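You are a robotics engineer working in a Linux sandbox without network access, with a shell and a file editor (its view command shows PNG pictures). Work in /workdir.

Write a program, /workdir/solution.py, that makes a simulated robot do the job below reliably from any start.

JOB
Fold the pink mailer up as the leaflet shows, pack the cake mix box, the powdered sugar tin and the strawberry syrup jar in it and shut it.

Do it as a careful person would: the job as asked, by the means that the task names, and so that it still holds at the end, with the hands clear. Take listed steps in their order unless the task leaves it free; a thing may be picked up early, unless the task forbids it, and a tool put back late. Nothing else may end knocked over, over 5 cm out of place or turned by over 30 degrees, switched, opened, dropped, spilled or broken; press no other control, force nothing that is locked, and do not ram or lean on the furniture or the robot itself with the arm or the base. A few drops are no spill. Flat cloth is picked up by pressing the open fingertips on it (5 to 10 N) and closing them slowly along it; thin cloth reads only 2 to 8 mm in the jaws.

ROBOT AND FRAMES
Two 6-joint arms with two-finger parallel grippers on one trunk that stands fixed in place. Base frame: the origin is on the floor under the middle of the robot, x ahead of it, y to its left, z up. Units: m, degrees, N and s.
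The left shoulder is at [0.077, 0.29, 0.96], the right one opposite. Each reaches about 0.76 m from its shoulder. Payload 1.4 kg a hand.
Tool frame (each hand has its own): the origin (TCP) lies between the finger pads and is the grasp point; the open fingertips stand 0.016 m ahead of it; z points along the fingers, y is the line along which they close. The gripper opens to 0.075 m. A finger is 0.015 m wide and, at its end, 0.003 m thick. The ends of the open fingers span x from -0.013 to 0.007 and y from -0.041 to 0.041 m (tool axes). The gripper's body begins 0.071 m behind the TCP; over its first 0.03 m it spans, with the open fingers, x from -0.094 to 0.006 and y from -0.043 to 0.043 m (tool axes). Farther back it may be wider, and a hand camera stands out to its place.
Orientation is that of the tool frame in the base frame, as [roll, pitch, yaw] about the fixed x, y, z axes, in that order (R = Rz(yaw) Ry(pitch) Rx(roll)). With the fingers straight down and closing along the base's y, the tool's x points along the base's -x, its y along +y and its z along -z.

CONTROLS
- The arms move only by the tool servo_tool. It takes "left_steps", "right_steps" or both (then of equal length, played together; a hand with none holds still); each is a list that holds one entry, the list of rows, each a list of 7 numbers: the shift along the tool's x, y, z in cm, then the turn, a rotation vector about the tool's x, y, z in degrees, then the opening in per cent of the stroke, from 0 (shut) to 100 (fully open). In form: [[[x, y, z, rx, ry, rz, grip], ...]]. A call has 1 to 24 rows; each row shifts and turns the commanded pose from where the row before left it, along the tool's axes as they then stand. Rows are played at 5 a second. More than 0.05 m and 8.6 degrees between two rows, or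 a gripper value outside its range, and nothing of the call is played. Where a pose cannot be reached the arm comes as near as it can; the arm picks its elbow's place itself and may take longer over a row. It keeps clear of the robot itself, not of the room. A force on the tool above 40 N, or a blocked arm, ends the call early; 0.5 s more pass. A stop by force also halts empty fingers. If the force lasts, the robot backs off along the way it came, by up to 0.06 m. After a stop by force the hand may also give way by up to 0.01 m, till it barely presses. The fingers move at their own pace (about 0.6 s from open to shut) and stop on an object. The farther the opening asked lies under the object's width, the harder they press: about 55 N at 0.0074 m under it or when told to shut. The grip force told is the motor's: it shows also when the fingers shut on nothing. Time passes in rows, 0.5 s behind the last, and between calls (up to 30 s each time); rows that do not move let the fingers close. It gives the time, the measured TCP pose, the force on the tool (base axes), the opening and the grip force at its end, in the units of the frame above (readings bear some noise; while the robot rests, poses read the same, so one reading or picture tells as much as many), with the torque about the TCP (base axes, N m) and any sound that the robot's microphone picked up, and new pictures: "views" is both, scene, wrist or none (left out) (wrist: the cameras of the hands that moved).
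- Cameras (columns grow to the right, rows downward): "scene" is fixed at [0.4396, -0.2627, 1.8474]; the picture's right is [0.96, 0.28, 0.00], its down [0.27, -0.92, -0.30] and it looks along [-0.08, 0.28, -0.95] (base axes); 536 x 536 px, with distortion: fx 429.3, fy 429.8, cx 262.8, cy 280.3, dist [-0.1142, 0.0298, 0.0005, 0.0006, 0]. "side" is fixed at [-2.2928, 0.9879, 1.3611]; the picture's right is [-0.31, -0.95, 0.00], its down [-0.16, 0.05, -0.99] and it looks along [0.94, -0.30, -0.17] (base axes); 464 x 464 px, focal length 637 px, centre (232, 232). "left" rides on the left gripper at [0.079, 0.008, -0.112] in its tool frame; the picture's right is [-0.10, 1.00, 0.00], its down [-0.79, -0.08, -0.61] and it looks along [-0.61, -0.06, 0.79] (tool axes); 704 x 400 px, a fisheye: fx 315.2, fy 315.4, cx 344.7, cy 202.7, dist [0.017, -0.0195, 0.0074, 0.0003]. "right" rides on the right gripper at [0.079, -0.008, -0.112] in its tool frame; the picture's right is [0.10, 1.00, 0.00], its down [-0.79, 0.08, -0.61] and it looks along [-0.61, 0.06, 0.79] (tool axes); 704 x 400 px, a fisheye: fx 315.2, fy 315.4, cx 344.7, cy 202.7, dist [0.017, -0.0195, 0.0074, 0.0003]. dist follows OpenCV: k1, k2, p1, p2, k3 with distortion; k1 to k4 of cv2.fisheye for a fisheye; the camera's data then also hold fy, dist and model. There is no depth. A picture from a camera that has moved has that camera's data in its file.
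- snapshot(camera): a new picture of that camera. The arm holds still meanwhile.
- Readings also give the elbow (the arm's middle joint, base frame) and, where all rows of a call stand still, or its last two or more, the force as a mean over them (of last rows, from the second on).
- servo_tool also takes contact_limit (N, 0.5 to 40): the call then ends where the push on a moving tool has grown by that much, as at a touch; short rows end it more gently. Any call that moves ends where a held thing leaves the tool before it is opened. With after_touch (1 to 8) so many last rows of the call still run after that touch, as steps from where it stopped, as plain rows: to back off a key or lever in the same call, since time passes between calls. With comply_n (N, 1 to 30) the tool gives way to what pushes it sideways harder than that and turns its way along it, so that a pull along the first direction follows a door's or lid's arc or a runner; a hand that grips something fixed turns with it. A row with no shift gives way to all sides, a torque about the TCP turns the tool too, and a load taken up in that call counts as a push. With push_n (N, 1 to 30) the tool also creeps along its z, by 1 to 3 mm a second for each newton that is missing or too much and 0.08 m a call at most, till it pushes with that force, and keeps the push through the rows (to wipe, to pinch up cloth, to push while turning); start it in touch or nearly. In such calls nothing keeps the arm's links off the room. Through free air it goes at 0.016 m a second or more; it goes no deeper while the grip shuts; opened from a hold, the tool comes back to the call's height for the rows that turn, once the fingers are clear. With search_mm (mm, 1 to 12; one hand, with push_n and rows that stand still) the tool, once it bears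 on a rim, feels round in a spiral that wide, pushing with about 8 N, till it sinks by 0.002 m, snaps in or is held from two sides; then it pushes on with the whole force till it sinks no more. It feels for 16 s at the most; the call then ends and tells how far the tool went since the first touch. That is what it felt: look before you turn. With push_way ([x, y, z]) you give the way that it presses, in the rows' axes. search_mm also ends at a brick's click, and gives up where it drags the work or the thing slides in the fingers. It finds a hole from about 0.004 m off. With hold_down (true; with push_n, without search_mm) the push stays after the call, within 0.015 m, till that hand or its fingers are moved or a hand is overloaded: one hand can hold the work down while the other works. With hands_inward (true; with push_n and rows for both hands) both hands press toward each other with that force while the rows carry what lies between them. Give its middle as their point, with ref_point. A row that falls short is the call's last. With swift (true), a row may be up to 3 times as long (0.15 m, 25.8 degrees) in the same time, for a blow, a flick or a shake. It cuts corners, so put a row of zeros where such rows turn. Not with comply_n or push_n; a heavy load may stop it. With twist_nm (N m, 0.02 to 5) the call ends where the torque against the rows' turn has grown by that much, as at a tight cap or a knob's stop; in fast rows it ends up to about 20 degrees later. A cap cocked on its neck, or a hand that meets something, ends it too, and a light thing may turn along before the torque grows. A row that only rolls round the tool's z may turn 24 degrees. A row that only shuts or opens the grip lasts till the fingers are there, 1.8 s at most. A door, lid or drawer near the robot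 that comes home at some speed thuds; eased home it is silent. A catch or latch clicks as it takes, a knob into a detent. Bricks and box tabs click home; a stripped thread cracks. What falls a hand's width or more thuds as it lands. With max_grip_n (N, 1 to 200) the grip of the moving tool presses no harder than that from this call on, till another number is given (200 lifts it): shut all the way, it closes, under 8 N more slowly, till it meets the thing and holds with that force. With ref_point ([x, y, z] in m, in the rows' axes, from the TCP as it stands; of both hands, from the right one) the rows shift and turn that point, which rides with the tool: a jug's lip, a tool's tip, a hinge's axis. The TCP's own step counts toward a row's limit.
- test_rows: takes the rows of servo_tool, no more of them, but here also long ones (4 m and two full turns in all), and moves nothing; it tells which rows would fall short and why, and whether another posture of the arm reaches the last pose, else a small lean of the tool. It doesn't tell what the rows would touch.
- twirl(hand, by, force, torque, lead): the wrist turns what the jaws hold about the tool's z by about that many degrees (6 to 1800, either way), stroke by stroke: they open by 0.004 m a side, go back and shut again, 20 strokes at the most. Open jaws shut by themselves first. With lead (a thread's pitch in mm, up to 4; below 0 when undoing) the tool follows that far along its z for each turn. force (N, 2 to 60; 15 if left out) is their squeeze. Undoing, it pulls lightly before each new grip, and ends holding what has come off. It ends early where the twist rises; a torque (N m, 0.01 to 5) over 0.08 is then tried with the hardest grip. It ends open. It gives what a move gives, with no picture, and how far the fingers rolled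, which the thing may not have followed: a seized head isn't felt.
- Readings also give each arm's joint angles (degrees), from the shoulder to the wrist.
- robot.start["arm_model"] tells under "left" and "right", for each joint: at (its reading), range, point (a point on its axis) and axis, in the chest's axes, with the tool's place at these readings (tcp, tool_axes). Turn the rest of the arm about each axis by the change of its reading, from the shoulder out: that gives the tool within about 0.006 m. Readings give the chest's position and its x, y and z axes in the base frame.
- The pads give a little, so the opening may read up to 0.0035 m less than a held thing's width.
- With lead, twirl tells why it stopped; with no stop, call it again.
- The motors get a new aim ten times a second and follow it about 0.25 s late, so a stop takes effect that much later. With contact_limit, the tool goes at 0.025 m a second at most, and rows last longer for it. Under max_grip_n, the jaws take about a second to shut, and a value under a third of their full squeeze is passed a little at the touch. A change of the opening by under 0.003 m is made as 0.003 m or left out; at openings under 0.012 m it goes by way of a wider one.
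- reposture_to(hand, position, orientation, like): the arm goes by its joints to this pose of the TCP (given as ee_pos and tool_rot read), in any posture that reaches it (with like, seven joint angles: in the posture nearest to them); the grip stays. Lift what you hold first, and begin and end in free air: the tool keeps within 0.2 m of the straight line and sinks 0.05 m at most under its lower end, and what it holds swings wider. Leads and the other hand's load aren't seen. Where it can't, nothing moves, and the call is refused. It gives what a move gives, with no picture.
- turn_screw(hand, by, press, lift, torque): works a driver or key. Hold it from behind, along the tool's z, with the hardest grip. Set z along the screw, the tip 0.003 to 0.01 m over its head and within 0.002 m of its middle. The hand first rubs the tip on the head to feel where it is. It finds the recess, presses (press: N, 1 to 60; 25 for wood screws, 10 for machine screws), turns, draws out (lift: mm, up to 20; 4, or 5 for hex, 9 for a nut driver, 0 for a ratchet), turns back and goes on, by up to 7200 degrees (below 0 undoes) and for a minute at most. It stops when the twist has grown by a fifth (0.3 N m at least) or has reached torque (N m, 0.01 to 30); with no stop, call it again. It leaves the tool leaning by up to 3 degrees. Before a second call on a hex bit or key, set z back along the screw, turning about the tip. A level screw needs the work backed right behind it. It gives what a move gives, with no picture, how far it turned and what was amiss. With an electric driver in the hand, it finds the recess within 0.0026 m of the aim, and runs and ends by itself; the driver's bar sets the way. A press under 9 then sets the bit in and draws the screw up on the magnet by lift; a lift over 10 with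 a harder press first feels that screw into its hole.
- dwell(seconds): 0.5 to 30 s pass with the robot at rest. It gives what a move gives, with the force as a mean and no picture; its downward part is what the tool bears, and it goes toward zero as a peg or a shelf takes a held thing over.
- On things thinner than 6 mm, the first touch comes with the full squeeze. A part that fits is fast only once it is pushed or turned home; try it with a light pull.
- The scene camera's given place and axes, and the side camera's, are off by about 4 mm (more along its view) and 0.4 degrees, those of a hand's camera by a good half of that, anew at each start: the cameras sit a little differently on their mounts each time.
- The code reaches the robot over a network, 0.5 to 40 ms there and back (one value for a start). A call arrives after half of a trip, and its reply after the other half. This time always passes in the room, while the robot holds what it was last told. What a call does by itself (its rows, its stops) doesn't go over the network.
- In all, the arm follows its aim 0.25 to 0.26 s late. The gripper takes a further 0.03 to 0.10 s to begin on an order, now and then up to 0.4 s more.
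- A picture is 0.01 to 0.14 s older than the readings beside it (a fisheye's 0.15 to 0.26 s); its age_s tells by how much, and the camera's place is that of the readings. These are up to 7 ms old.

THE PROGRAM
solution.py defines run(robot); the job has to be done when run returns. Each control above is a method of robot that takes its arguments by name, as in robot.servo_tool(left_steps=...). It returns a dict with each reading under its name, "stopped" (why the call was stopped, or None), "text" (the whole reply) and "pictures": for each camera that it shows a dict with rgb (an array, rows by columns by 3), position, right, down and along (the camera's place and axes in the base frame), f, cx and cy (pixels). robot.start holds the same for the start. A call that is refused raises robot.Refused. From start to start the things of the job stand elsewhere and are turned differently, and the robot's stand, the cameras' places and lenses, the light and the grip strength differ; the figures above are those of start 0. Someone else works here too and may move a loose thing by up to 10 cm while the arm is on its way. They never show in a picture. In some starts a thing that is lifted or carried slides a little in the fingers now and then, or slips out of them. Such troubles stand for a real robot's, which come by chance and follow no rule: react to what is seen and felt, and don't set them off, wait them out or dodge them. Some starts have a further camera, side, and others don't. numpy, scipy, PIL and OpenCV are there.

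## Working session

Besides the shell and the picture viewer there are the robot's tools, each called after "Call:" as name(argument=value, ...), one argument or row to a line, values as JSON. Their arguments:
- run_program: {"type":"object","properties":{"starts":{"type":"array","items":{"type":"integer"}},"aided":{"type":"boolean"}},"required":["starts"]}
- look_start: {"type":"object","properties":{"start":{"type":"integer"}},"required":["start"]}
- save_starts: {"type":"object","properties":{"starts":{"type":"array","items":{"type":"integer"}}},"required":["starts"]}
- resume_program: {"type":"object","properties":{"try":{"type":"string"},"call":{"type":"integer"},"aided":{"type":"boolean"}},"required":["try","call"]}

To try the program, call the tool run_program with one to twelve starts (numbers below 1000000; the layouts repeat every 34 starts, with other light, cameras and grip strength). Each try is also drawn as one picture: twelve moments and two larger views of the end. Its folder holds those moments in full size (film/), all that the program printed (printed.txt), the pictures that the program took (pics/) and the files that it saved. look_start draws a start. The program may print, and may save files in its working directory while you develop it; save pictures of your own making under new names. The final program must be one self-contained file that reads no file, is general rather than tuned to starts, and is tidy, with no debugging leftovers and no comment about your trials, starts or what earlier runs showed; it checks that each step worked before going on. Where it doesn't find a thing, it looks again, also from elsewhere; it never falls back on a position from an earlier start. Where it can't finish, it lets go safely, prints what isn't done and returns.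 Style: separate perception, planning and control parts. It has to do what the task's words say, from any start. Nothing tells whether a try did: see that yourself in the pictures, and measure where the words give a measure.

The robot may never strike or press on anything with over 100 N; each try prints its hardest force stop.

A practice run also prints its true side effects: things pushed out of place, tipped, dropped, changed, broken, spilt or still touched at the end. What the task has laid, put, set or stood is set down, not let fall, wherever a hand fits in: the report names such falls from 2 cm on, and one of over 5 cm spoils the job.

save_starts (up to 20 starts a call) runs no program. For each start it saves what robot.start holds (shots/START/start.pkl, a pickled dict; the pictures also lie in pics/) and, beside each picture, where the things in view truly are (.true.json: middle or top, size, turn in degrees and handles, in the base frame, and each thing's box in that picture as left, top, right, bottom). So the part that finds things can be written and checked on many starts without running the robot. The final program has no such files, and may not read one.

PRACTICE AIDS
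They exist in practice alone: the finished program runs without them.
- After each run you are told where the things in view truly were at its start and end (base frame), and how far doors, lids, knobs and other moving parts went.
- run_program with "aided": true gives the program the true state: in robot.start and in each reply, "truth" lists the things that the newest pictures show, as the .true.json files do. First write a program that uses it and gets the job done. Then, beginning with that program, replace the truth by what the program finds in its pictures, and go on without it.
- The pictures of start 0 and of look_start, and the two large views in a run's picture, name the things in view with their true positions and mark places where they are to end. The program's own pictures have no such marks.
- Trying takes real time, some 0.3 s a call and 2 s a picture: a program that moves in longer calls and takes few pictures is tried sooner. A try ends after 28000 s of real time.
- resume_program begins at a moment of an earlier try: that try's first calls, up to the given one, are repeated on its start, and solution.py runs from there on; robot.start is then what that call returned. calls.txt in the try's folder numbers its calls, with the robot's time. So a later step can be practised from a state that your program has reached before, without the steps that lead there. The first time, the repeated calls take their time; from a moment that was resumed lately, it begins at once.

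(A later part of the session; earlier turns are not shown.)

Call:
run_program(
  starts=[351,352,353,354,355,356,357,358,359,360,361,362],
)

```text
start 351: the program ran to its end; ended at 932 s after 919 calls; force stops 0; side effects: none; picture: runs/109_start351/film.png
truly, at the start (base frame, m): pink mailer middle [0.367, 0.161, 0.741], turned -62.0 degrees; cake mix box middle [0.375, -0.173, 0.766], turned 85.0 degrees; pink mailer inside top [0.37, 0.163, 0.743], turned -62.0 degrees; powdered sugar tin middle [0.462, -0.2, 0.766], turned 70.0 degrees; strawberry syrup jar middle [0.549, -0.182, 0.773], turned 82.0 degrees; pink mailer front wall middle [0.276, 0.113, 0.741], turned to 0.0 degrees (shut 90.0, open 0.0); pink mailer right front ear middle [0.34, -0.006, 0.741], turned to -0.0 degrees (shut 90.0, open 0.0); pink mailer left front ear middle [0.214, 0.233, 0.741], turned to -0.0 degrees (shut 90.0, open 0.0); small goods board middle [0.459, -0.185, 0.746], turned 82.0 degrees; pink mailer left outer wall middle [0.299, 0.29, 0.741], turned to 0.0 degrees (shut 90.0, open 0.0); pink mailer right outer wall middle [0.434, 0.033, 0.741], turned to 0.0 degrees (shut 90.0, open 0.0); pink mailer back wall middle [0.458, 0.209, 0.741], turned to -0.0 degrees (shut 90.0, open 0.0); pink mailer right inner wall middle [0.471, -0.037, 0.741], turned to 0.0 degrees (shut 90.0, open 0.0); pink mailer right wall top middle [0.453, -0.002, 0.741], turned to 0.0 degrees (shut 90.0, open 0.0); pink mailer left wall top middle [0.28, 0.325, 0.741], turned to 0.0 degrees (shut 90.0, open 0.0); pink mailer left back ear middle [0.394, 0.328, 0.741], turned to 0.0 degrees (shut 90.0, open 0.0)
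truly, at the end (base frame, m): pink mailer middle [0.376, 0.096, 0.741], turned -87.0 degrees; cake mix box middle [0.377, 0.129, 0.757], turned 4.0 degrees; pink mailer inside top [0.38, 0.096, 0.743], turned -87.0 degrees; powdered sugar tin middle [0.407, 0.063, 0.757], turned -6.0 degrees; strawberry syrup jar middle [0.352, 0.059, 0.764], turned 4.0 degrees; pink mailer left wall top middle [0.37, 0.201, 0.814], turned to 93.6 degrees (shut 90.0, open 0.0); pink mailer left outer wall middle [0.37, 0.204, 0.778], turned to 89.6 degrees (shut 90.0, open 0.0); pink mailer left lid wing middle [0.371, 0.193, 0.785], turned to 89.2 degrees (shut 90.0, open 0.0); pink mailer left inner wall middle [0.37, 0.197, 0.778], turned to 85.8 degrees (shut 90.0, open 0.0); pink mailer left back ear middle [0.406, 0.203, 0.776], turned to 89.6 degrees (shut 90.0, open 0.0); pink mailer lid middle [0.376, 0.096, 0.812], turned to 91.0 degrees (shut 90.0, open 0.0); pink mailer front wall middle [0.309, 0.092, 0.778], turned to 89.3 degrees (shut 90.0, open 0.0); pink mailer tuck flap middle [0.312, 0.092, 0.777], turned to 88.7 degrees (shut 90.0, open 0.0); small goods board middle [0.46, -0.185, 0.746], turned 82.0 degrees; pink mailer back wall middle [0.442, 0.099, 0.778], turned to 91.0 degrees (shut 90.0, open 0.0)
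truly, parts that move: pink mailer front wall turns from 90 (shut) to 0 (open) degrees: 0 at the start, 0 to 159.9 on the way, 89.3 at the end; pink mailer right front ear turns from 90 (shut) to 0 (open) degrees: -0 at the start, -69.4 to 169.6 on the way, 89.6 at the end; pink mailer left front ear turns from 90 (shut) to 0 (open) degrees: -0 at the start, -69.4 to 172 on the way, 89.6 at the end; pink mailer left outer wall turns from 90 (shut) to 0 (open) degrees: 0 at the start, 0 to 90.4 on the way, 89.6 at the end; pink mailer right outer wall turns from 90 (shut) to 0 (open) degrees: 0 at the start, -0.5 to 90.5 on the way, 89.6 at the end; pink mailer back wall turns from 90 (shut) to 0 (open) degrees: -0 at the start, -1.2 to 92 on the way, 91 at the end; pink mailer right inner wall turns from 90 (shut) to 0 (open) degrees: 0 at the start, 0 to 139.6 on the way, 89.7 at the end; pink mailer right wall top turns from 90 (shut) to 0 (open) degrees: 0 at the start, -5.1 to 93.8 on the way, 89.7 at the end
54 s: done with finding the things
82 s: done with creasing a side, pinch_lift
109 s: done with creasing a side, pinch_lift
183 s: done with raising the front wall, pinch_lift, scoop
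279 s: done with folding a back ear in, carry, carry, pinch_lift, scoop
328 s: done with folding a back ear in, pinch_lift, scoop
358 s: done with folding a front ear in, front_ear
387 s: done with folding a front ear in, front_ear
445 s: done with raising the back wall, carry, crank, tilt_back
513 s: done with rolling a side in, roll
598 s: done with rolling a side in, take_over, carry, back_ear, roll
653 s: done with packing the goods, transfer
690 s: done with packing the goods, transfer
730 s: done with packing the goods, transfer
769 s: done with folding a wing, wing
809 s: done with folding a wing, wing
924 s: done with shutting the lid, shut, press_home
928 s: done with putting the board back

start 352: the program ran to its end; ended at 1038 s after 1065 calls; force stops 0; side effects: none; picture: runs/109_start352/film.png
truly, at the start (base frame, m): pink mailer middle [0.308, 0.157, 0.741], turned -114.0 degrees; cake mix box middle [0.571, -0.21, 0.766], turned -106.0 degrees; pink mailer inside top [0.312, 0.156, 0.743], turned -114.0 degrees; powdered sugar tin middle [0.491, -0.166, 0.766], turned -121.0 degrees; strawberry syrup jar middle [0.403, -0.167, 0.773], turned -109.0 degrees; pink mailer back wall middle [0.403, 0.116, 0.741], turned to -0.0 degrees (shut 90.0, open 0.0); pink mailer right outer wall middle [0.249, 0.025, 0.741], turned to 0.0 degrees (shut 90.0, open 0.0); pink mailer right back ear middle [0.346, -0.007, 0.741], turned to 0.0 degrees (shut 90.0, open 0.0); pink mailer front wall middle [0.214, 0.199, 0.741], turned to 0.0 degrees (shut 90.0, open 0.0); pink mailer right inner wall middle [0.217, -0.048, 0.741], turned to 0.0 degrees (shut 90.0, open 0.0); pink mailer right wall top middle [0.233, -0.012, 0.741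], turned to 0.0 degrees (shut 90.0, open 0.0); pink mailer right front ear middle [0.16, 0.075, 0.741], turned to -0.0 degrees (shut 90.0, open 0.0); pink mailer left outer wall middle [0.367, 0.29, 0.741], turned to 0.0 degrees (shut 90.0, open 0.0); pink mailer lid middle [0.495, 0.075, 0.741], turned to 0.0 degrees (shut 90.0, open 0.0); pink mailer left back ear middle [0.456, 0.24, 0.741], turned to 0.0 degrees (shut 90.0, open 0.0); pink mailer right lid wing middle [0.445, -0.04, 0.741], turned to 0.0 degrees (shut 90.0, open 0.0)
truly, at the end (base frame, m): pink mailer middle [0.37, 0.124, 0.741], turned -88.0 degrees; cake mix box middle [0.372, 0.157, 0.757], turned -178.0 degrees; pink mailer inside top [0.374, 0.124, 0.743], turned -88.0 degrees; powdered sugar tin middle [0.406, 0.09, 0.757], turned -68.0 degrees; strawberry syrup jar middle [0.338, 0.085, 0.764], turned -176.0 degrees; pink mailer left wall top middle [0.366, 0.229, 0.814], turned to 93.6 degrees (shut 90.0, open 0.0); pink mailer left front ear middle [0.329, 0.227, 0.777], turned to 89.6 degrees (shut 90.0, open 0.0); pink mailer left outer wall middle [0.366, 0.232, 0.778], turned to 89.6 degrees (shut 90.0, open 0.0); pink mailer left lid wing middle [0.367, 0.219, 0.785], turned to 92.9 degrees (shut 90.0, open 0.0); pink mailer left inner wall middle [0.366, 0.225, 0.778], turned to 85.8 degrees (shut 90.0, open 0.0); pink mailer left back ear middle [0.401, 0.23, 0.776], turned to 89.6 degrees (shut 90.0, open 0.0); pink mailer lid middle [0.37, 0.124, 0.812], turned to 91.0 degrees (shut 90.0, open 0.0); pink mailer front wall middle [0.303, 0.121, 0.778], turned to 89.3 degrees (shut 90.0, open 0.0); pink mailer tuck flap middle [0.306, 0.121, 0.777], turned to 88.7 degrees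 (shut 90.0, open 0.0); pink mailer back wall middle [0.436, 0.126, 0.778], turned to 91.0 degrees (shut 90.0, open 0.0); small goods board middle [0.491, -0.182, 0.746], turned -109.0 degrees
truly, parts that move: pink mailer back wall turns from 90 (shut) to 0 (open) degrees: -0 at the start, -0.1 to 92 on the way, 91 at the end; pink mailer right outer wall turns from 90 (shut) to 0 (open) degrees: 0 at the start, 0 to 90.3 on the way, 89.6 at the end; pink mailer right back ear turns from 90 (shut) to 0 (open) degrees: 0 at the start, 0 to 167.5 on the way, 89.6 at the end; pink mailer front wall turns from 90 (shut) to 0 (open) degrees: 0 at the start, 0 to 153.3 on the way, 89.3 at the end; pink mailer right inner wall turns from 90 (shut) to 0 (open) degrees: 0 at the start, 0 to 109 on the way, 88.3 at the end; pink mailer right wall top turns from 90 (shut) to 0 (open) degrees: 0 at the start, -1.7 to 94.9 on the way, 91.1 at the end; pink mailer right front ear turns from 90 (shut) to 0 (open) degrees: -0 at the start, -42.9 to 171.7 on the way, 89.6 at the end; pink mailer left outer wall turns from 90 (shut) to 0 (open) degrees: 0 at the start, 0 to 90.4 on the way, 89.6 at the end
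51 s: done with finding the things
82 s: done with creasing a side, pinch_lift
109 s: done with creasing a side, pinch_lift
279 s: done with raising the front wall, drag, drag, drag, drag, drag, pinch_lift, scoop
388 s: done with folding a back ear in, carry, carry, carry, pinch_lift, scoop
433 s: done with folding a back ear in, pinch_lift, scoop
462 s: done with folding a front ear in, front_ear
490 s: done with folding a front ear in, front_ear
538 s: done with raising the back wall, carry, crank, tilt_back
583 s: done with rolling a side in, roll
667 s: done with rolling a side in, take_over, carry, back_ear, roll
709 s: done with packing the goods, transfer
746 s: done with packing the goods, transfer
761 s: transfer broke off: stopped in row 4 (right hand): the held thing left the tool; the commanded pose is now the measured one
779 s: transfer broke off: a finger came down on the cake
788 s: transfer broke off: the cake is farther off than it seemed
823 s: done with packing the goods, transfer, transfer, transfer, transfer
874 s: done with folding a wing, wing
904 s: done with folding a wing, wing
1027 s: done with shutting the lid, shut, press_home
1034 s: done with putting the board back

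start 353: the program ran to its end; ended at 1081 s after 1133 calls; force stops 0; side effects: none; picture: runs/109_start353/film.png
truly, at the start (base frame, m): pink mailer middle [0.332, 0.172, 0.741], turned -31.0 degrees; cake mix box middle [0.543, -0.098, 0.766], turned 128.0 degrees; pink mailer inside top [0.334, 0.175, 0.743], turned -31.0 degrees; powdered sugar tin middle [0.625, -0.059, 0.766], turned 113.0 degrees; strawberry syrup jar middle [0.676, 0.014, 0.773], turned 125.0 degrees; pink mailer back wall middle [0.386, 0.26, 0.741], turned to -0.0 degrees (shut 90.0, open 0.0); pink mailer front wall middle [0.279, 0.084, 0.741], turned to 0.0 degrees (shut 90.0, open 0.0); pink mailer left outer wall middle [0.208, 0.247, 0.741], turned to 0.0 degrees (shut 90.0, open 0.0); pink mailer right outer wall middle [0.456, 0.096, 0.741], turned to 0.0 degrees (shut 90.0, open 0.0); pink mailer left back ear middle [0.27, 0.329, 0.741], turned to 0.0 degrees (shut 90.0, open 0.0); pink mailer right back ear middle [0.5, 0.188, 0.741], turned to 0.0 degrees (shut 90.0, open 0.0); pink mailer left front ear middle [0.164, 0.155, 0.741], turned to -0.0 degrees (shut 90.0, open 0.0); pink mailer lid middle [0.439, 0.346, 0.741], turned to 0.0 degrees (shut 90.0, open 0.0); pink mailer left wall top middle [0.174, 0.268, 0.741], turned to 0.0 degrees (shut 90.0, open 0.0); pink mailer right front ear middle [0.395, 0.014, 0.741], turned to -0.0 degrees (shut 90.0, open 0.0); pink mailer right wall top middle [0.49, 0.075, 0.741], turned to 0.0 degrees (shut 90.0, open 0.0)
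truly, at the end (base frame, m): pink mailer middle [0.37, 0.131, 0.741], turned -86.0 degrees; cake mix box middle [0.369, 0.165, 0.757], turned 6.0 degrees; pink mailer inside top [0.374, 0.131, 0.743], turned -86.0 degrees; powdered sugar tin middle [0.404, 0.1, 0.757], turned 52.0 degrees; strawberry syrup jar middle [0.345, 0.093, 0.764], turned 45.0 degrees; pink mailer left wall top middle [0.362, 0.236, 0.814], turned to 93.1 degrees (shut 90.0, open 0.0); pink mailer left front ear middle [0.326, 0.233, 0.777], turned to 89.6 degrees (shut 90.0, open 0.0); pink mailer left outer wall middle [0.362, 0.239, 0.778], turned to 89.6 degrees (shut 90.0, open 0.0); pink mailer left lid wing middle [0.364, 0.227, 0.785], turned to 92.6 degrees (shut 90.0, open 0.0); pink mailer left inner wall middle [0.363, 0.232, 0.778], turned to 86.3 degrees (shut 90.0, open 0.0); pink mailer left back ear middle [0.398, 0.239, 0.776], turned to 89.6 degrees (shut 90.0, open 0.0); pink mailer lid middle [0.371, 0.131, 0.812], turned to 91.0 degrees (shut 90.0, open 0.0); pink mailer front wall middle [0.304, 0.126, 0.778], turned to 89.3 degrees (shut 90.0, open 0.0); pink mailer tuck flap middle [0.307, 0.126, 0.777], turned to 88.7 degrees (shut 90.0, open 0.0); pink mailer back wall middle [0.436, 0.136, 0.778], turned to 91.0 degrees (shut 90.0, open 0.0)
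truly, parts that move: pink mailer back wall turns from 90 (shut) to 0 (open) degrees: -0 at the start, -0 to 92 on the way, 91 at the end; pink mailer front wall turns from 90 (shut) to 0 (open) degrees: 0 at the start, 0 to 157.4 on the way, 89.3 at the end; pink mailer left outer wall turns from 90 (shut) to 0 (open) degrees: 0 at the start, -0.1 to 90.4 on the way, 89.6 at the end; pink mailer right outer wall turns from 90 (shut) to 0 (open) degrees: 0 at the start, -0.1 to 90.4 on the way, 89.7 at the end; pink mailer left back ear turns from 90 (shut) to 0 (open) degrees: 0 at the start, 0 to 165.2 on the way, 89.6 at the end; pink mailer right back ear turns from 90 (shut) to 0 (open) degrees: 0 at the start, 0 to 159.5 on the way, 89.6 at the end; pink mailer left front ear turns from 90 (shut) to 0 (open) degrees: -0 at the start, -64.1 to 172 on the way, 89.6 at the end; pink mailer lid turns from 90 (shut) to 0 (open) degrees: 0 at the start, -5.9 to 91 on the way, 91 at the end
61 s: done with finding the things
142 s: done with creasing a side, drag, drag, drag, pinch_lift
173 s: done with creasing a side, pinch_lift
269 s: done with raising the front wall, drag, pinch_lift, scoop
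341 s: done with folding a back ear in, carry, pinch_lift, scoop
390 s: done with folding a back ear in, pinch_lift, scoop
444 s: done with folding a front ear in, carry, front_ear
472 s: done with folding a front ear in, front_ear
503 s: done with raising the back wall, crank, tilt_back
554 s: done with rolling a side in, roll
638 s: done with rolling a side in, take_over, carry, back_ear, roll
738 s: done with packing the goods, shove, transfer, transfer
795 s: done with packing the goods, shove, transfer
855 s: done with packing the goods, transfer, transfer
892 s: done with folding a wing, wing
927 s: done with folding a wing, wing
1046 s: done with shutting the lid, shut, press_home
1077 s: done with putting the board back, shove

start 354: the program ran to its end; ended at 1001 s after 1015 calls; force stops 0; side effects: none; picture: runs/109_start354/film.png
truly, at the start (base frame, m): pink mailer middle [0.386, 0.169, 0.741], turned -80.0 degrees; cake mix box middle [0.723, -0.099, 0.766], turned -87.0 degrees; pink mailer inside top [0.39, 0.17, 0.743], turned -80.0 degrees; powdered sugar tin middle [0.633, -0.084, 0.766], turned -102.0 degrees; strawberry syrup jar middle [0.55, -0.114, 0.773], turned -90.0 degrees; pink mailer front wall middle [0.284, 0.151, 0.741], turned to 0.0 degrees (shut 90.0, open 0.0); pink mailer back wall middle [0.487, 0.187, 0.741], turned to -0.0 degrees (shut 90.0, open 0.0); pink mailer left outer wall middle [0.36, 0.312, 0.741], turned to 0.0 degrees (shut 90.0, open 0.0); pink mailer left front ear middle [0.262, 0.284, 0.741], turned to -0.0 degrees (shut 90.0, open 0.0); pink mailer right outer wall middle [0.411, 0.026, 0.741], turned to 0.0 degrees (shut 90.0, open 0.0); pink mailer right front ear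 middle [0.309, 0.018, 0.741], turned to -0.0 degrees (shut 90.0, open 0.0); pink mailer left wall top middle [0.353, 0.351, 0.741], turned to 0.0 degrees (shut 90.0, open 0.0); pink mailer left back ear middle [0.462, 0.32, 0.741], turned to 0.0 degrees (shut 90.0, open 0.0); pink mailer right back ear middle [0.509, 0.054, 0.741], turned to 0.0 degrees (shut 90.0, open 0.0); pink mailer right wall top middle [0.418, -0.013, 0.741], turned to 0.0 degrees (shut 90.0, open 0.0); pink mailer left inner wall middle [0.346, 0.39, 0.741], turned to 0.0 degrees (shut 90.0, open 0.0)
truly, at the end (base frame, m): pink mailer middle [0.37, 0.098, 0.741], turned -87.0 degrees; cake mix box middle [0.374, 0.127, 0.757], turned 3.0 degrees; pink mailer inside top [0.374, 0.098, 0.743], turned -87.0 degrees; powdered sugar tin middle [0.4, 0.067, 0.757], turned -88.0 degrees; strawberry syrup jar middle [0.337, 0.059, 0.764], turned -96.0 degrees; pink mailer left wall top middle [0.365, 0.203, 0.814], turned to 93.2 degrees (shut 90.0, open 0.0); pink mailer left front ear middle [0.328, 0.201, 0.777], turned to 89.6 degrees (shut 90.0, open 0.0); pink mailer left outer wall middle [0.364, 0.206, 0.778], turned to 89.6 degrees (shut 90.0, open 0.0); pink mailer left lid wing middle [0.366, 0.195, 0.785], turned to 90.2 degrees (shut 90.0, open 0.0); pink mailer left inner wall middle [0.365, 0.199, 0.778], turned to 86.2 degrees (shut 90.0, open 0.0); pink mailer left back ear middle [0.4, 0.205, 0.776], turned to 89.6 degrees (shut 90.0, open 0.0); pink mailer lid middle [0.37, 0.098, 0.812], turned to 91.0 degrees (shut 90.0, open 0.0); pink mailer front wall middle [0.303, 0.095, 0.778], turned to 89.3 degrees (shut 90.0, open 0.0); pink mailer tuck flap middle [0.306, 0.095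, 0.777], turned to 88.7 degrees (shut 90.0, open 0.0); pink mailer back wall middle [0.436, 0.101, 0.778], turned to 91.0 degrees (shut 90.0, open 0.0); mailer leaflet middle [0.609, 0.548, 0.873], turned -51.0 degrees
truly, parts that move: pink mailer front wall turns from 90 (shut) to 0 (open) degrees: 0 at the start, 0 to 153.5 on the way, 89.3 at the end; pink mailer back wall turns from 90 (shut) to 0 (open) degrees: -0 at the start, -1.4 to 92 on the way, 91 at the end; pink mailer left outer wall turns from 90 (shut) to 0 (open) degrees: 0 at the start, -0.1 to 90.4 on the way, 89.6 at the end; pink mailer left front ear turns from 90 (shut) to 0 (open) degrees: -0 at the start, -41.5 to 171.8 on the way, 89.6 at the end; pink mailer right outer wall turns from 90 (shut) to 0 (open) degrees: 0 at the start, 0 to 90.4 on the way, 89.6 at the end; pink mailer right front ear turns from 90 (shut) to 0 (open) degrees: -0 at the start, -41.5 to 170.8 on the way, 89.6 at the end; pink mailer left wall top turns from 90 (shut) to 0 (open) degrees: 0 at the start, -3.3 to 97.8 on the way, 93.2 at the end; pink mailer left back ear turns from 90 (shut) to 0 (open) degrees: 0 at the start, 0 to 170.4 on the way, 89.6 at the end
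51 s: done with finding the things
81 s: done with creasing a side, pinch_lift
110 s: done with creasing a side, pinch_lift
197 s: done with raising the front wall, pinch_lift, scoop
268 s: done with folding a back ear in, carry, pinch_lift, scoop
317 s: done with folding a back ear in, pinch_lift, scoop
348 s: done with folding a front ear in, front_ear
378 s: done with folding a front ear in, front_ear
435 s: done with raising the back wall, carry, crank, tilt_back
504 s: done with rolling a side in, roll
586 s: done with rolling a side in, take_over, back_ear, roll
594 s: transfer broke off: the jar is no longer in its place
633 s: done with packing the goods, transfer, transfer
672 s: done with packing the goods, transfer
762 s: done with packing the goods, shove, transfer, transfer
793 s: done with folding a wing, wing
845 s: done with folding a wing, carry, wing
970 s: done with shutting the lid, shut, press_home
998 s: done with putting the board back, shove

start 355: the program ran to its end; ended at 992 s after 998 calls; force stops 0; side effects: none; picture: runs/109_start355/film.png
truly, at the start (base frame, m): pink mailer middle [0.286, -0.096, 0.741], turned -125.0 degrees; cake mix box middle [0.467, -0.643, 0.766], turned -139.0 degrees; pink mailer inside top [0.289, -0.098, 0.743], turned -125.0 degrees; powdered sugar tin middle [0.423, -0.562, 0.766], turned -154.0 degrees; strawberry syrup jar middle [0.349, -0.515, 0.773], turned -142.0 degrees; pink mailer front wall middle [0.202, -0.037, 0.741], turned to 0.0 degrees (shut 90.0, open 0.0); pink mailer left front ear middle [0.28, 0.073, 0.741], turned to -0.0 degrees (shut 90.0, open 0.0); pink mailer left outer wall middle [0.369, 0.023, 0.741], turned to 0.0 degrees (shut 90.0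, open 0.0); pink mailer left wall top middle [0.392, 0.056, 0.741], turned to 0.0 degrees (shut 90.0, open 0.0); pink mailer right lid wing middle [0.383, -0.315, 0.741], turned to 0.0 degrees (shut 90.0, open 0.0); pink mailer right back ear middle [0.292, -0.265, 0.741], turned to 0.0 degrees (shut 90.0, open 0.0); pink mailer back wall middle [0.371, -0.155, 0.741], turned to -0.0 degrees (shut 90.0, open 0.0); pink mailer left inner wall middle [0.414, 0.088, 0.741], turned to 0.0 degrees (shut 90.0, open 0.0); pink mailer left back ear middle [0.447, -0.043, 0.741], turned to 0.0 degrees (shut 90.0, open 0.0); small goods board middle [0.415, -0.575, 0.746], turned -142.0 degrees; pink mailer right inner wall middle [0.158, -0.28, 0.741], turned to 0.0 degrees (shut 90.0, open 0.0)
truly, at the end (base frame, m): pink mailer middle [0.38, -0.058, 0.741], turned -91.0 degrees; cake mix box middle [0.386, -0.028, 0.757], turned 179.0 degrees; pink mailer inside top [0.384, -0.058, 0.743], turned -91.0 degrees; powdered sugar tin middle [0.408, -0.086, 0.757], turned 168.0 degrees; strawberry syrup jar middle [0.351, -0.098, 0.764], turned 178.0 degrees; pink mailer right wall top middle [0.378, -0.163, 0.815], turned to 82.6 degrees (shut 90.0, open 0.0); pink mailer right outer wall middle [0.378, -0.166, 0.778], turned to 89.7 degrees (shut 90.0, open 0.0); pink mailer right lid wing middle [0.378, -0.155, 0.785], turned to 89.2 degrees (shut 90.0, open 0.0); pink mailer right inner wall middle [0.378, -0.159, 0.779], turned to 96.8 degrees (shut 90.0, open 0.0); small goods board middle [0.415, -0.576, 0.746], turned -142.0 degrees; pink mailer right back ear middle [0.413, -0.164, 0.776], turned to 89.6 degrees (shut 90.0, open 0.0); dish towel middle [0.531,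 0.448, 0.769], its own corners [[0.631, 0.372, 0.741], [0.493, 0.446, 0.741], [0.379, 0.434, 0.747], [0.63, 0.44, 0.786]], 16% lying open; pink mailer lid middle [0.381, -0.058, 0.812], turned to 91.0 degrees (shut 90.0, open 0.0); pink mailer front wall middle [0.314, -0.056, 0.778], turned to 89.3 degrees (shut 90.0, open 0.0); pink mailer tuck flap middle [0.317, -0.056, 0.777], turned to 88.7 degrees (shut 90.0, open 0.0); pink mailer left wall top middle [0.383, 0.047, 0.815], turned to 79.1 degrees (shut 90.0, open 0.0)
truly, parts that move: pink mailer front wall turns from 90 (shut) to 0 (open) degrees: 0 at the start, 0 to 149.2 on the way, 89.3 at the end; pink mailer left front ear turns from 90 (shut) to 0 (open) degrees: -0 at the start, -27.2 to 172 on the way, 89.6 at the end; pink mailer left outer wall turns from 90 (shut) to 0 (open) degrees: 0 at the start, -0.4 to 90.4 on the way, 89.7 at the end; pink mailer left wall top turns from 90 (shut) to 0 (open) degrees: 0 at the start, -0.3 to 82 on the way, 79.1 at the end; pink mailer right lid wing turns from 90 (shut) to 0 (open) degrees: 0 at the start, 0 to 168.8 on the way, 89.2 at the end; pink mailer right back ear turns from 90 (shut) to 0 (open) degrees: 0 at the start, 0 to 162.9 on the way, 89.6 at the end; pink mailer back wall turns from 90 (shut) to 0 (open) degrees: -0 at the start, -0.1 to 92 on the way, 91 at the end; pink mailer left inner wall turns from 90 (shut) to 0 (open) degrees: 0 at the start, 0 to 138.4 on the way, 100.2 at the end
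51 s: done with finding the things
96 s: done with creasing a side, drag, pinch_lift
131 s: done with creasing a side, pinch_lift
206 s: done with raising the front wall, pinch_lift, scoop
288 s: done with folding a back ear in, carry, carry, pinch_lift, scoop
346 s: done with folding a back ear in, pinch_lift, scoop
372 s: done with folding a front ear in, front_ear
402 s: done with folding a front ear in, front_ear
473 s: done with raising the back wall, carry, carry, crank, tilt_back
537 s: done with rolling a side in, roll
619 s: done with rolling a side in, take_over, back_ear, roll
677 s: done with packing the goods, transfer, adjust
716 s: done with packing the goods, transfer
761 s: done with packing the goods, transfer
816 s: done with folding a wing, wing
864 s: done with folding a wing, wing
984 s: done with shutting the lid, shut, press_home
987 s: done with putting the board back

start 356: the program ran to its end; ended at 953 s after 961 calls; force stops 0; side effects: cake mix box was let fall 2 cm into its place; picture: runs/109_start356/film.png
truly, at the start (base frame, m): pink mailer middle [0.349, 0.125, 0.741], turned -63.0 degrees; cake mix box middle [0.541, -0.138, 0.766], turned 56.0 degrees; pink mailer inside top [0.353, 0.127, 0.743], turned -63.0 degrees; powdered sugar tin middle [0.604, -0.204, 0.766], turned 41.0 degrees; strawberry syrup jar middle [0.688, -0.231, 0.773], turned 53.0 degrees; pink mailer front wall middle [0.258, 0.078, 0.741], turned to 0.0 degrees (shut 90.0, open 0.0); pink mailer right front ear middle [0.321, -0.042, 0.741], turned to -0.0 degrees (shut 90.0, open 0.0); pink mailer right outer wall middle [0.416, -0.004, 0.741], turned to 0.0 degrees (shut 90.0, open 0.0); pink mailer back wall middle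 [0.441, 0.172, 0.741], turned to -0.0 degrees (shut 90.0, open 0.0); pink mailer right inner wall middle [0.452, -0.074, 0.741], turned to 0.0 degrees (shut 90.0, open 0.0); pink mailer right wall top middle [0.434, -0.039, 0.741], turned to 0.0 degrees (shut 90.0, open 0.0); pink mailer left front ear middle [0.197, 0.199, 0.741], turned to -0.0 degrees (shut 90.0, open 0.0); pink mailer left outer wall middle [0.283, 0.254, 0.741], turned to 0.0 degrees (shut 90.0, open 0.0); pink mailer right back ear middle [0.502, 0.052, 0.741], turned to 0.0 degrees (shut 90.0, open 0.0); pink mailer left wall top middle [0.265, 0.289, 0.741], turned to 0.0 degrees (shut 90.0, open 0.0); pink mailer left back ear middle [0.378, 0.292, 0.741], turned to 0.0 degrees (shut 90.0, open 0.0)
truly, at the end (base frame, m): pink mailer middle [0.384, 0.099, 0.741], turned -87.0 degrees; cake mix box middle [0.391, 0.131, 0.757], turned 3.0 degrees; powdered sugar tin middle [0.415, 0.064, 0.757], turned -8.0 degrees; strawberry syrup jar middle [0.354, 0.059, 0.764], turned 25.0 degrees; pink mailer left wall top middle [0.379, 0.204, 0.815], turned to 81.6 degrees (shut 90.0, open 0.0); pink mailer left front ear middle [0.343, 0.202, 0.777], turned to 89.6 degrees (shut 90.0, open 0.0); pink mailer left outer wall middle [0.379, 0.207, 0.778], turned to 89.7 degrees (shut 90.0, open 0.0); pink mailer left lid wing middle [0.38, 0.196, 0.785], turned to 90.1 degrees (shut 90.0, open 0.0); pink mailer left inner wall middle [0.379, 0.2, 0.779], turned to 97.8 degrees (shut 90.0, open 0.0); pink mailer left back ear middle [0.415, 0.206, 0.776], turned to 89.6 degrees (shut 90.0, open 0.0); pink mailer lid middle [0.385, 0.099, 0.812], turned to 91.0 degrees (shut 90.0, open 0.0); pink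 mailer front wall middle [0.317, 0.096, 0.778], turned to 89.3 degrees (shut 90.0, open 0.0); pink mailer tuck flap middle [0.32, 0.096, 0.777], turned to 88.7 degrees (shut 90.0, open 0.0); pink mailer back wall middle [0.45, 0.102, 0.778], turned to 91.0 degrees (shut 90.0, open 0.0); dish towel middle [0.094, 0.727, 0.769], its own corners [[0.218, 0.745, 0.741], [0.069, 0.699, 0.741], [-0.003, 0.611, 0.747], [0.17, 0.791, 0.786]], 16% lying open
truly, parts that move: pink mailer front wall turns from 90 (shut) to 0 (open) degrees: 0 at the start, 0 to 158.1 on the way, 89.3 at the end; pink mailer right front ear turns from 90 (shut) to 0 (open) degrees: -0 at the start, -65.6 to 169.8 on the way, 89.6 at the end; pink mailer right outer wall turns from 90 (shut) to 0 (open) degrees: 0 at the start, -0.1 to 90.5 on the way, 89.7 at the end; pink mailer back wall turns from 90 (shut) to 0 (open) degrees: -0 at the start, -0.2 to 92 on the way, 91 at the end; pink mailer right inner wall turns from 90 (shut) to 0 (open) degrees: 0 at the start, 0 to 134.6 on the way, 100 at the end; pink mailer right wall top turns from 90 (shut) to 0 (open) degrees: 0 at the start, -0.2 to 82.9 on the way, 79.3 at the end; pink mailer left front ear turns from 90 (shut) to 0 (open) degrees: -0 at the start, -65.6 to 171.8 on the way, 89.6 at the end; pink mailer left outer wall turns from 90 (shut) to 0 (open) degrees: 0 at the start, 0 to 90.3 on the way, 89.7 at the end
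48 s: done with finding the things
91 s: done with creasing a side, pinch_lift
117 s: done with creasing a side, pinch_lift
196 s: done with raising the front wall, pinch_lift, scoop
266 s: done with folding a back ear in, pinch_lift, carry, scoop
315 s: done with folding a back ear in, pinch_lift, scoop
374 s: done with folding a front ear in, carry, front_ear
401 s: done with folding a front ear in, front_ear
432 s: done with raising the back wall, crank, tilt_back
479 s: done with rolling a side in, roll
578 s: done with rolling a side in, take_over, carry, back_ear, roll
621 s: done with packing the goods, transfer
657 s: done with packing the goods, transfer
717 s: done with packing the goods, transfer, transfer
762 s: done with folding a wing, wing
828 s: done with folding a wing, carry, wing
945 s: done with shutting the lid, shut, press_home
948 s: done with putting the board back

start 357: the program ran to its end; ended at 1052 s after 1050 calls; force stops 0; side effects: none; picture: runs/109_start357/film.png
truly, at the start (base frame, m): pink mailer middle [0.308, 0.098, 0.741], turned -67.0 degrees; cake mix box middle [0.693, -0.195, 0.766], turned 166.0 degrees; pink mailer inside top [0.312, 0.1, 0.743], turned -67.0 degrees; powdered sugar tin middle [0.733, -0.113, 0.766], turned 151.0 degrees; strawberry syrup jar middle [0.729, -0.025, 0.773], turned 163.0 degrees; pink mailer right inner wall middle [0.394, -0.108, 0.741], turned to 0.0 degrees (shut 90.0, open 0.0); pink mailer back wall middle [0.403, 0.138, 0.741], turned to -0.0 degrees (shut 90.0, open 0.0); pink mailer right wall top middle [0.379, -0.072, 0.741], turned to 0.0 degrees (shut 90.0, open 0.0); pink mailer left outer wall middle [0.252, 0.232, 0.741], turned to 0.0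 degrees (shut 90.0, open 0.0); pink mailer front wall middle [0.213, 0.059, 0.741], turned to 0.0 degrees (shut 90.0, open 0.0); pink mailer right front ear middle [0.266, -0.065, 0.741], turned to -0.0 degrees (shut 90.0, open 0.0); pink mailer right outer wall middle [0.364, -0.035, 0.741], turned to 0.0 degrees (shut 90.0, open 0.0); pink mailer left back ear middle [0.35, 0.262, 0.741], turned to 0.0 degrees (shut 90.0, open 0.0); pink mailer left wall top middle [0.237, 0.269, 0.741], turned to 0.0 degrees (shut 90.0, open 0.0); pink mailer left front ear middle [0.162, 0.184, 0.741], turned to -0.0 degrees (shut 90.0, open 0.0); pink mailer right back ear middle [0.454, 0.013, 0.741], turned to 0.0 degrees (shut 90.0, open 0.0)
truly, at the end (base frame, m): pink mailer middle [0.377, 0.063, 0.741], turned -92.0 degrees; cake mix box middle [0.382, 0.095, 0.757], turned 179.0 degrees; pink mailer inside top [0.381, 0.063, 0.743], turned -92.0 degrees; powdered sugar tin middle [0.406, 0.029, 0.757], turned 128.0 degrees; strawberry syrup jar middle [0.345, 0.027, 0.764], turned 159.0 degrees; pink mailer left wall top middle [0.38, 0.168, 0.814], turned to 93.6 degrees (shut 90.0, open 0.0); pink mailer left front ear middle [0.343, 0.169, 0.777], turned to 89.6 degrees (shut 90.0, open 0.0); pink mailer left outer wall middle [0.38, 0.171, 0.778], turned to 89.6 degrees (shut 90.0, open 0.0); pink mailer left lid wing middle [0.38, 0.16, 0.785], turned to 90.3 degrees (shut 90.0, open 0.0); pink mailer left inner wall middle [0.38, 0.164, 0.778], turned to 85.8 degrees (shut 90.0, open 0.0); pink mailer left back ear middle [0.416, 0.167, 0.776], turned to 89.6 degrees (shut 90.0, open 0.0); pink mailer lid middle [0.377, 0.063, 0.812], turned to 91.0 degrees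 (shut 90.0, open 0.0); pink mailer front wall middle [0.31, 0.065, 0.778], turned to 89.3 degrees (shut 90.0, open 0.0); pink mailer tuck flap middle [0.313, 0.065, 0.777], turned to 88.7 degrees (shut 90.0, open 0.0); pink mailer right wall top middle [0.373, -0.042, 0.815], turned to 80.9 degrees (shut 90.0, open 0.0); pink mailer right front ear middle [0.337, -0.041, 0.777], turned to 89.6 degrees (shut 90.0, open 0.0)
truly, parts that move: pink mailer right inner wall turns from 90 (shut) to 0 (open) degrees: 0 at the start, 0 to 110.3 on the way, 98.5 at the end; pink mailer back wall turns from 90 (shut) to 0 (open) degrees: -0 at the start, -0.3 to 92 on the way, 91 at the end; pink mailer right wall top turns from 90 (shut) to 0 (open) degrees: 0 at the start, -0.2 to 98 on the way, 80.9 at the end; pink mailer left outer wall turns from 90 (shut) to 0 (open) degrees: 0 at the start, 0 to 90.4 on the way, 89.6 at the end; pink mailer front wall turns from 90 (shut) to 0 (open) degrees: 0 at the start, 0 to 155.6 on the way, 89.3 at the end; pink mailer right front ear turns from 90 (shut) to 0 (open) degrees: -0 at the start, -44.8 to 172 on the way, 89.6 at the end; pink mailer right outer wall turns from 90 (shut) to 0 (open) degrees: 0 at the start, -0.5 to 90.4 on the way, 89.7 at the end; pink mailer left back ear turns from 90 (shut) to 0 (open) degrees: 0 at the start, 0 to 171.7 on the way, 89.6 at the end
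53 s: done with finding the things
81 s: done with creasing a side, pinch_lift
112 s: done with creasing a side, pinch_lift
215 s: done with raising the front wall, drag, pinch_lift, scoop
273 s: done with folding a back ear in, pinch_lift, scoop
326 s: done with folding a back ear in, pinch_lift, scoop
360 s: done with folding a front ear in, front_ear
368 s: front_ear broke off: a pose could not be reached
407 s: done with folding a front ear in, front_ear, front_ear
464 s: done with raising the back wall, carry, crank, tilt_back
513 s: done with rolling a side in, roll
603 s: done with rolling a side in, take_over, carry, back_ear, roll
683 s: done with packing the goods, transfer, transfer
748 s: done with packing the goods, shove, transfer
813 s: done with packing the goods, transfer, transfer
862 s: done with folding a wing, wing
900 s: done with folding a wing, wing
1021 s: done with shutting the lid, shut, press_home
1047 s: done with putting the board back, shove

start 358: the program ran to its end; ended at 934 s after 921 calls; force stops 1, the hardest at 40 N; side effects: none; picture: runs/109_start358/film.png
truly, at the start (base frame, m): pink mailer middle [0.355, 0.195, 0.741], turned -121.0 degrees; cake mix box middle [0.533, -0.245, 0.766], turned -105.0 degrees; pink mailer inside top [0.358, 0.193, 0.743], turned -121.0 degrees; powdered sugar tin middle [0.452, -0.203, 0.766], turned -120.0 degrees; strawberry syrup jar middle [0.364, -0.205, 0.773], turned -108.0 degrees; small goods board middle [0.452, -0.219, 0.746], turned -108.0 degrees; pink mailer back wall middle [0.444, 0.142, 0.741], turned to -0.0 degrees (shut 90.0, open 0.0); pink mailer front wall middle [0.266, 0.247, 0.741], turned to 0.0 degrees (shut 90.0, open 0.0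); pink mailer right outer wall middle [0.281, 0.07, 0.741], turned to 0.0 degrees (shut 90.0, open 0.0); pink mailer right back ear middle [0.374, 0.027, 0.741], turned to 0.0 degrees (shut 90.0, open 0.0); pink mailer left outer wall middle [0.429, 0.319, 0.741], turned to 0.0 degrees (shut 90.0, open 0.0); pink mailer right front ear middle [0.198, 0.13, 0.741], turned to -0.0 degrees (shut 90.0, open 0.0); pink mailer right wall top middle [0.261, 0.036, 0.741], turned to 0.0 degrees (shut 90.0, open 0.0); pink mailer left back ear middle [0.511, 0.259, 0.741], turned to 0.0 degrees (shut 90.0, open 0.0); pink mailer left front ear middle [0.336, 0.363, 0.741], turned to -0.0 degrees (shut 90.0, open 0.0); pink mailer right lid wing middle [0.468, -0.017, 0.741], turned to 0.0 degrees (shut 90.0, open 0.0)
truly, at the end (base frame, m): pink mailer middle [0.369, 0.099, 0.741], turned -88.0 degrees; cake mix box middle [0.37, 0.132, 0.757], turned -178.0 degrees; pink mailer inside top [0.373, 0.099, 0.743], turned -88.0 degrees; powdered sugar tin middle [0.39, 0.065, 0.757], turned 171.0 degrees; strawberry syrup jar middle [0.337, 0.058, 0.764], turned -170.0 degrees; pink mailer left wall top middle [0.365, 0.204, 0.815], turned to 84.9 degrees (shut 90.0, open 0.0); pink mailer left front ear middle [0.328, 0.203, 0.777], turned to 89.6 degrees (shut 90.0, open 0.0); pink mailer left outer wall middle [0.365, 0.207, 0.778], turned to 89.7 degrees (shut 90.0, open 0.0); pink mailer left lid wing middle [0.366, 0.196, 0.785], turned to 89.2 degrees (shut 90.0, open 0.0); pink mailer left inner wall middle [0.365, 0.2, 0.779], turned to 94.5 degrees (shut 90.0, open 0.0); pink mailer left back ear middle [0.401, 0.205, 0.776], turned to 89.6 degrees (shut 90.0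, open 0.0); small goods board middle [0.452, -0.219, 0.746], turned -108.0 degrees; pink mailer lid middle [0.369, 0.099, 0.812], turned to 91.0 degrees (shut 90.0, open 0.0); pink mailer front wall middle [0.302, 0.096, 0.778], turned to 89.3 degrees (shut 90.0, open 0.0); pink mailer tuck flap middle [0.305, 0.096, 0.777], turned to 88.7 degrees (shut 90.0, open 0.0); pink mailer back wall middle [0.435, 0.101, 0.778], turned to 91.0 degrees (shut 90.0, open 0.0)
truly, parts that move: pink mailer back wall turns from 90 (shut) to 0 (open) degrees: -0 at the start, -0 to 92 on the way, 91 at the end; pink mailer front wall turns from 90 (shut) to 0 (open) degrees: 0 at the start, 0 to 158.3 on the way, 89.3 at the end; pink mailer right outer wall turns from 90 (shut) to 0 (open) degrees: 0 at the start, 0 to 90.3 on the way, 89.7 at the end; pink mailer right back ear turns from 90 (shut) to 0 (open) degrees: 0 at the start, 0 to 165.2 on the way, 89.6 at the end; pink mailer left outer wall turns from 90 (shut) to 0 (open) degrees: 0 at the start, 0 to 90.4 on the way, 89.7 at the end; pink mailer right front ear turns from 90 (shut) to 0 (open) degrees: -0 at the start, -58.2 to 172 on the way, 89.6 at the end; pink mailer right wall top turns from 90 (shut) to 0 (open) degrees: 0 at the start, -0.6 to 87.4 on the way, 78.8 at the end; pink mailer left back ear turns from 90 (shut) to 0 (open) degrees: 0 at the start, 0 to 164.4 on the way, 89.6 at the end
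48 s: done with finding the things
77 s: done with creasing a side, pinch_lift
104 s: done with creasing a side, pinch_lift
123 s: pinch_lift broke off: stopped in row 3 (left hand): the force on the tool passed its limit at 40 N (the readings are from after the stop); the commanded pose is now the measured one
212 s: done with raising the front wall, pinch_lift, pinch_lift, scoop
273 s: done with folding a back ear in, pinch_lift, scoop
328 s: done with folding a back ear in, pinch_lift, scoop
381 s: done with folding a front ear in, carry, front_ear
409 s: done with folding a front ear in, front_ear
440 s: done with raising the back wall, crank, tilt_back
493 s: done with rolling a side in, roll
585 s: done with rolling a side in, take_over, carry, back_ear, roll
624 s: done with packing the goods, transfer
665 s: done with packing the goods, transfer
672 s: transfer broke off: the cake is no longer in its place
710 s: done with packing the goods, transfer, transfer
756 s: done with folding a wing, wing
801 s: done with folding a wing, wing
926 s: done with shutting the lid, shut, press_home
930 s: done with putting the board back

start 359: the program ran to its end; ended at 1096 s after 1114 calls; force stops 0; side effects: none; picture: runs/109_start359/film.png
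truly, at the start (base frame, m): pink mailer middle [0.376, 0.181, 0.741], turned -23.0 degrees; cake mix box middle [0.696, -0.214, 0.766], turned 168.0 degrees; pink mailer inside top [0.378, 0.184, 0.743], turned -23.0 degrees; powdered sugar tin middle [0.733, -0.131, 0.766], turned 153.0 degrees; strawberry syrup jar middle [0.725, -0.043, 0.773], turned 165.0 degrees; pink mailer left outer wall middle [0.243, 0.237, 0.741], turned to 0.0 degrees (shut 90.0, open 0.0); pink mailer left front ear middle [0.212, 0.139, 0.741], turned to -0.0 degrees (shut 90.0, open 0.0); pink mailer front wall middle [0.337, 0.086, 0.741], turned to 0.0 degrees (shut 90.0, open 0.0); pink mailer left wall top middle [0.206, 0.252, 0.741], turned to 0.0 degrees (shut 90.0, open 0.0); pink mailer left inner wall middle [0.17, 0.268, 0.741], turned to 0.0 degrees (shut 90.0, open 0.0); pink mailer left back ear middle [0.291, 0.327, 0.741], turned to 0.0 degrees (shut 90.0, open 0.0); pink mailer back wall middle [0.416, 0.276, 0.741], turned to -0.0 degrees (shut 90.0, open 0.0); pink mailer right front ear middle [0.461, 0.035, 0.741], turned to -0.0 degrees (shut 90.0, open 0.0); pink mailer right outer wall middle [0.51, 0.125, 0.741], turned to 0.0 degrees (shut 90.0, open 0.0); pink mailer left lid wing middle [0.341, 0.418, 0.741], turned to 0.0 degrees (shut 90.0, open 0.0); pink mailer lid middle [0.456, 0.369, 0.741], turned to 0.0 degrees (shut 90.0, open 0.0)
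truly, at the end (base frame, m): pink mailer middle [0.386, 0.125, 0.741], turned -89.0 degrees; cake mix box middle [0.388, 0.159, 0.757], turned -177.0 degrees; pink mailer inside top [0.39, 0.125, 0.743], turned -89.0 degrees; powdered sugar tin middle [0.415, 0.094, 0.757], turned 150.0 degrees; strawberry syrup jar middle [0.358, 0.089, 0.764], turned 160.0 degrees; pink mailer left wall top middle [0.385, 0.231, 0.815], turned to 89.7 degrees (shut 90.0, open 0.0); pink mailer left front ear middle [0.348, 0.23, 0.777], turned to 89.6 degrees (shut 90.0, open 0.0); pink mailer left outer wall middle [0.385, 0.234, 0.778], turned to 89.6 degrees (shut 90.0, open 0.0); pink mailer left lid wing middle [0.385, 0.222, 0.785], turned to 91.6 degrees (shut 90.0, open 0.0); pink mailer left inner wall middle [0.385, 0.227, 0.779], turned to 89.7 degrees (shut 90.0, open 0.0); pink mailer left back ear middle [0.42, 0.231, 0.776], turned to 89.6 degrees (shut 90.0, open 0.0); pink mailer lid middle [0.386, 0.125, 0.812], turned to 91.0 degrees (shut 90.0, open 0.0); pink mailer front wall middle [0.319, 0.124, 0.778], turned to 89.3 degrees (shut 90.0, open 0.0); pink mailer tuck flap middle [0.322, 0.124, 0.777], turned to 88.7 degrees (shut 90.0, open 0.0); pink mailer back wall middle [0.452, 0.126, 0.778], turned to 91.0 degrees (shut 90.0, open 0.0); pink mailer right wall top middle [0.388, 0.02, 0.814], turned to 92.6 degrees (shut 90.0, open 0.0)
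truly, parts that move: pink mailer left outer wall turns from 90 (shut) to 0 (open) degrees: 0 at the start, 0 to 90.3 on the way, 89.6 at the end; pink mailer left front ear turns from 90 (shut) to 0 (open) degrees: -0 at the start, -48.3 to 171.7 on the way, 89.6 at the end; pink mailer front wall turns from 90 (shut) to 0 (open) degrees: 0 at the start, 0 to 156.3 on the way, 89.3 at the end; pink mailer left wall top turns from 90 (shut) to 0 (open) degrees: 0 at the start, -0.8 to 98.3 on the way, 89.7 at the end; pink mailer left inner wall turns from 90 (shut) to 0 (open) degrees: 0 at the start, 0 to 106.7 on the way, 89.7 at the end; pink mailer left back ear turns from 90 (shut) to 0 (open) degrees: 0 at the start, 0 to 167.7 on the way, 89.6 at the end; pink mailer back wall turns from 90 (shut) to 0 (open) degrees: -0 at the start, -0 to 92 on the way, 91 at the end; pink mailer right front ear turns from 90 (shut) to 0 (open) degrees: -0 at the start, -48.3 to 172 on the way, 89.6 at the end
47 s: done with finding the things
118 s: done with creasing a side, drag, drag, pinch_lift
147 s: done with creasing a side, pinch_lift
231 s: done with raising the front wall, pinch_lift, scoop
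280 s: done with folding a back ear in, pinch_lift, scoop
329 s: done with folding a back ear in, pinch_lift, scoop
358 s: done with folding a front ear in, front_ear
388 s: done with folding a front ear in, front_ear
438 s: done with raising the back wall, carry, crank, tilt_back
482 s: done with rolling a side in, roll
567 s: done with rolling a side in, take_over, carry, back_ear, roll
647 s: done with packing the goods, transfer, transfer
723 s: done with packing the goods, transfer, transfer
830 s: done with packing the goods, shove, shove, transfer, transfer
921 s: done with folding a wing, wing, wing
958 s: done with folding a wing, wing
1070 s: done with shutting the lid, shut, press_home
1093 s: done with putting the board back, shove

start 360: the program ran to its end; ended at 1156 s after 1194 calls; force stops 0; side effects: none; picture: runs/109_start360/film.png
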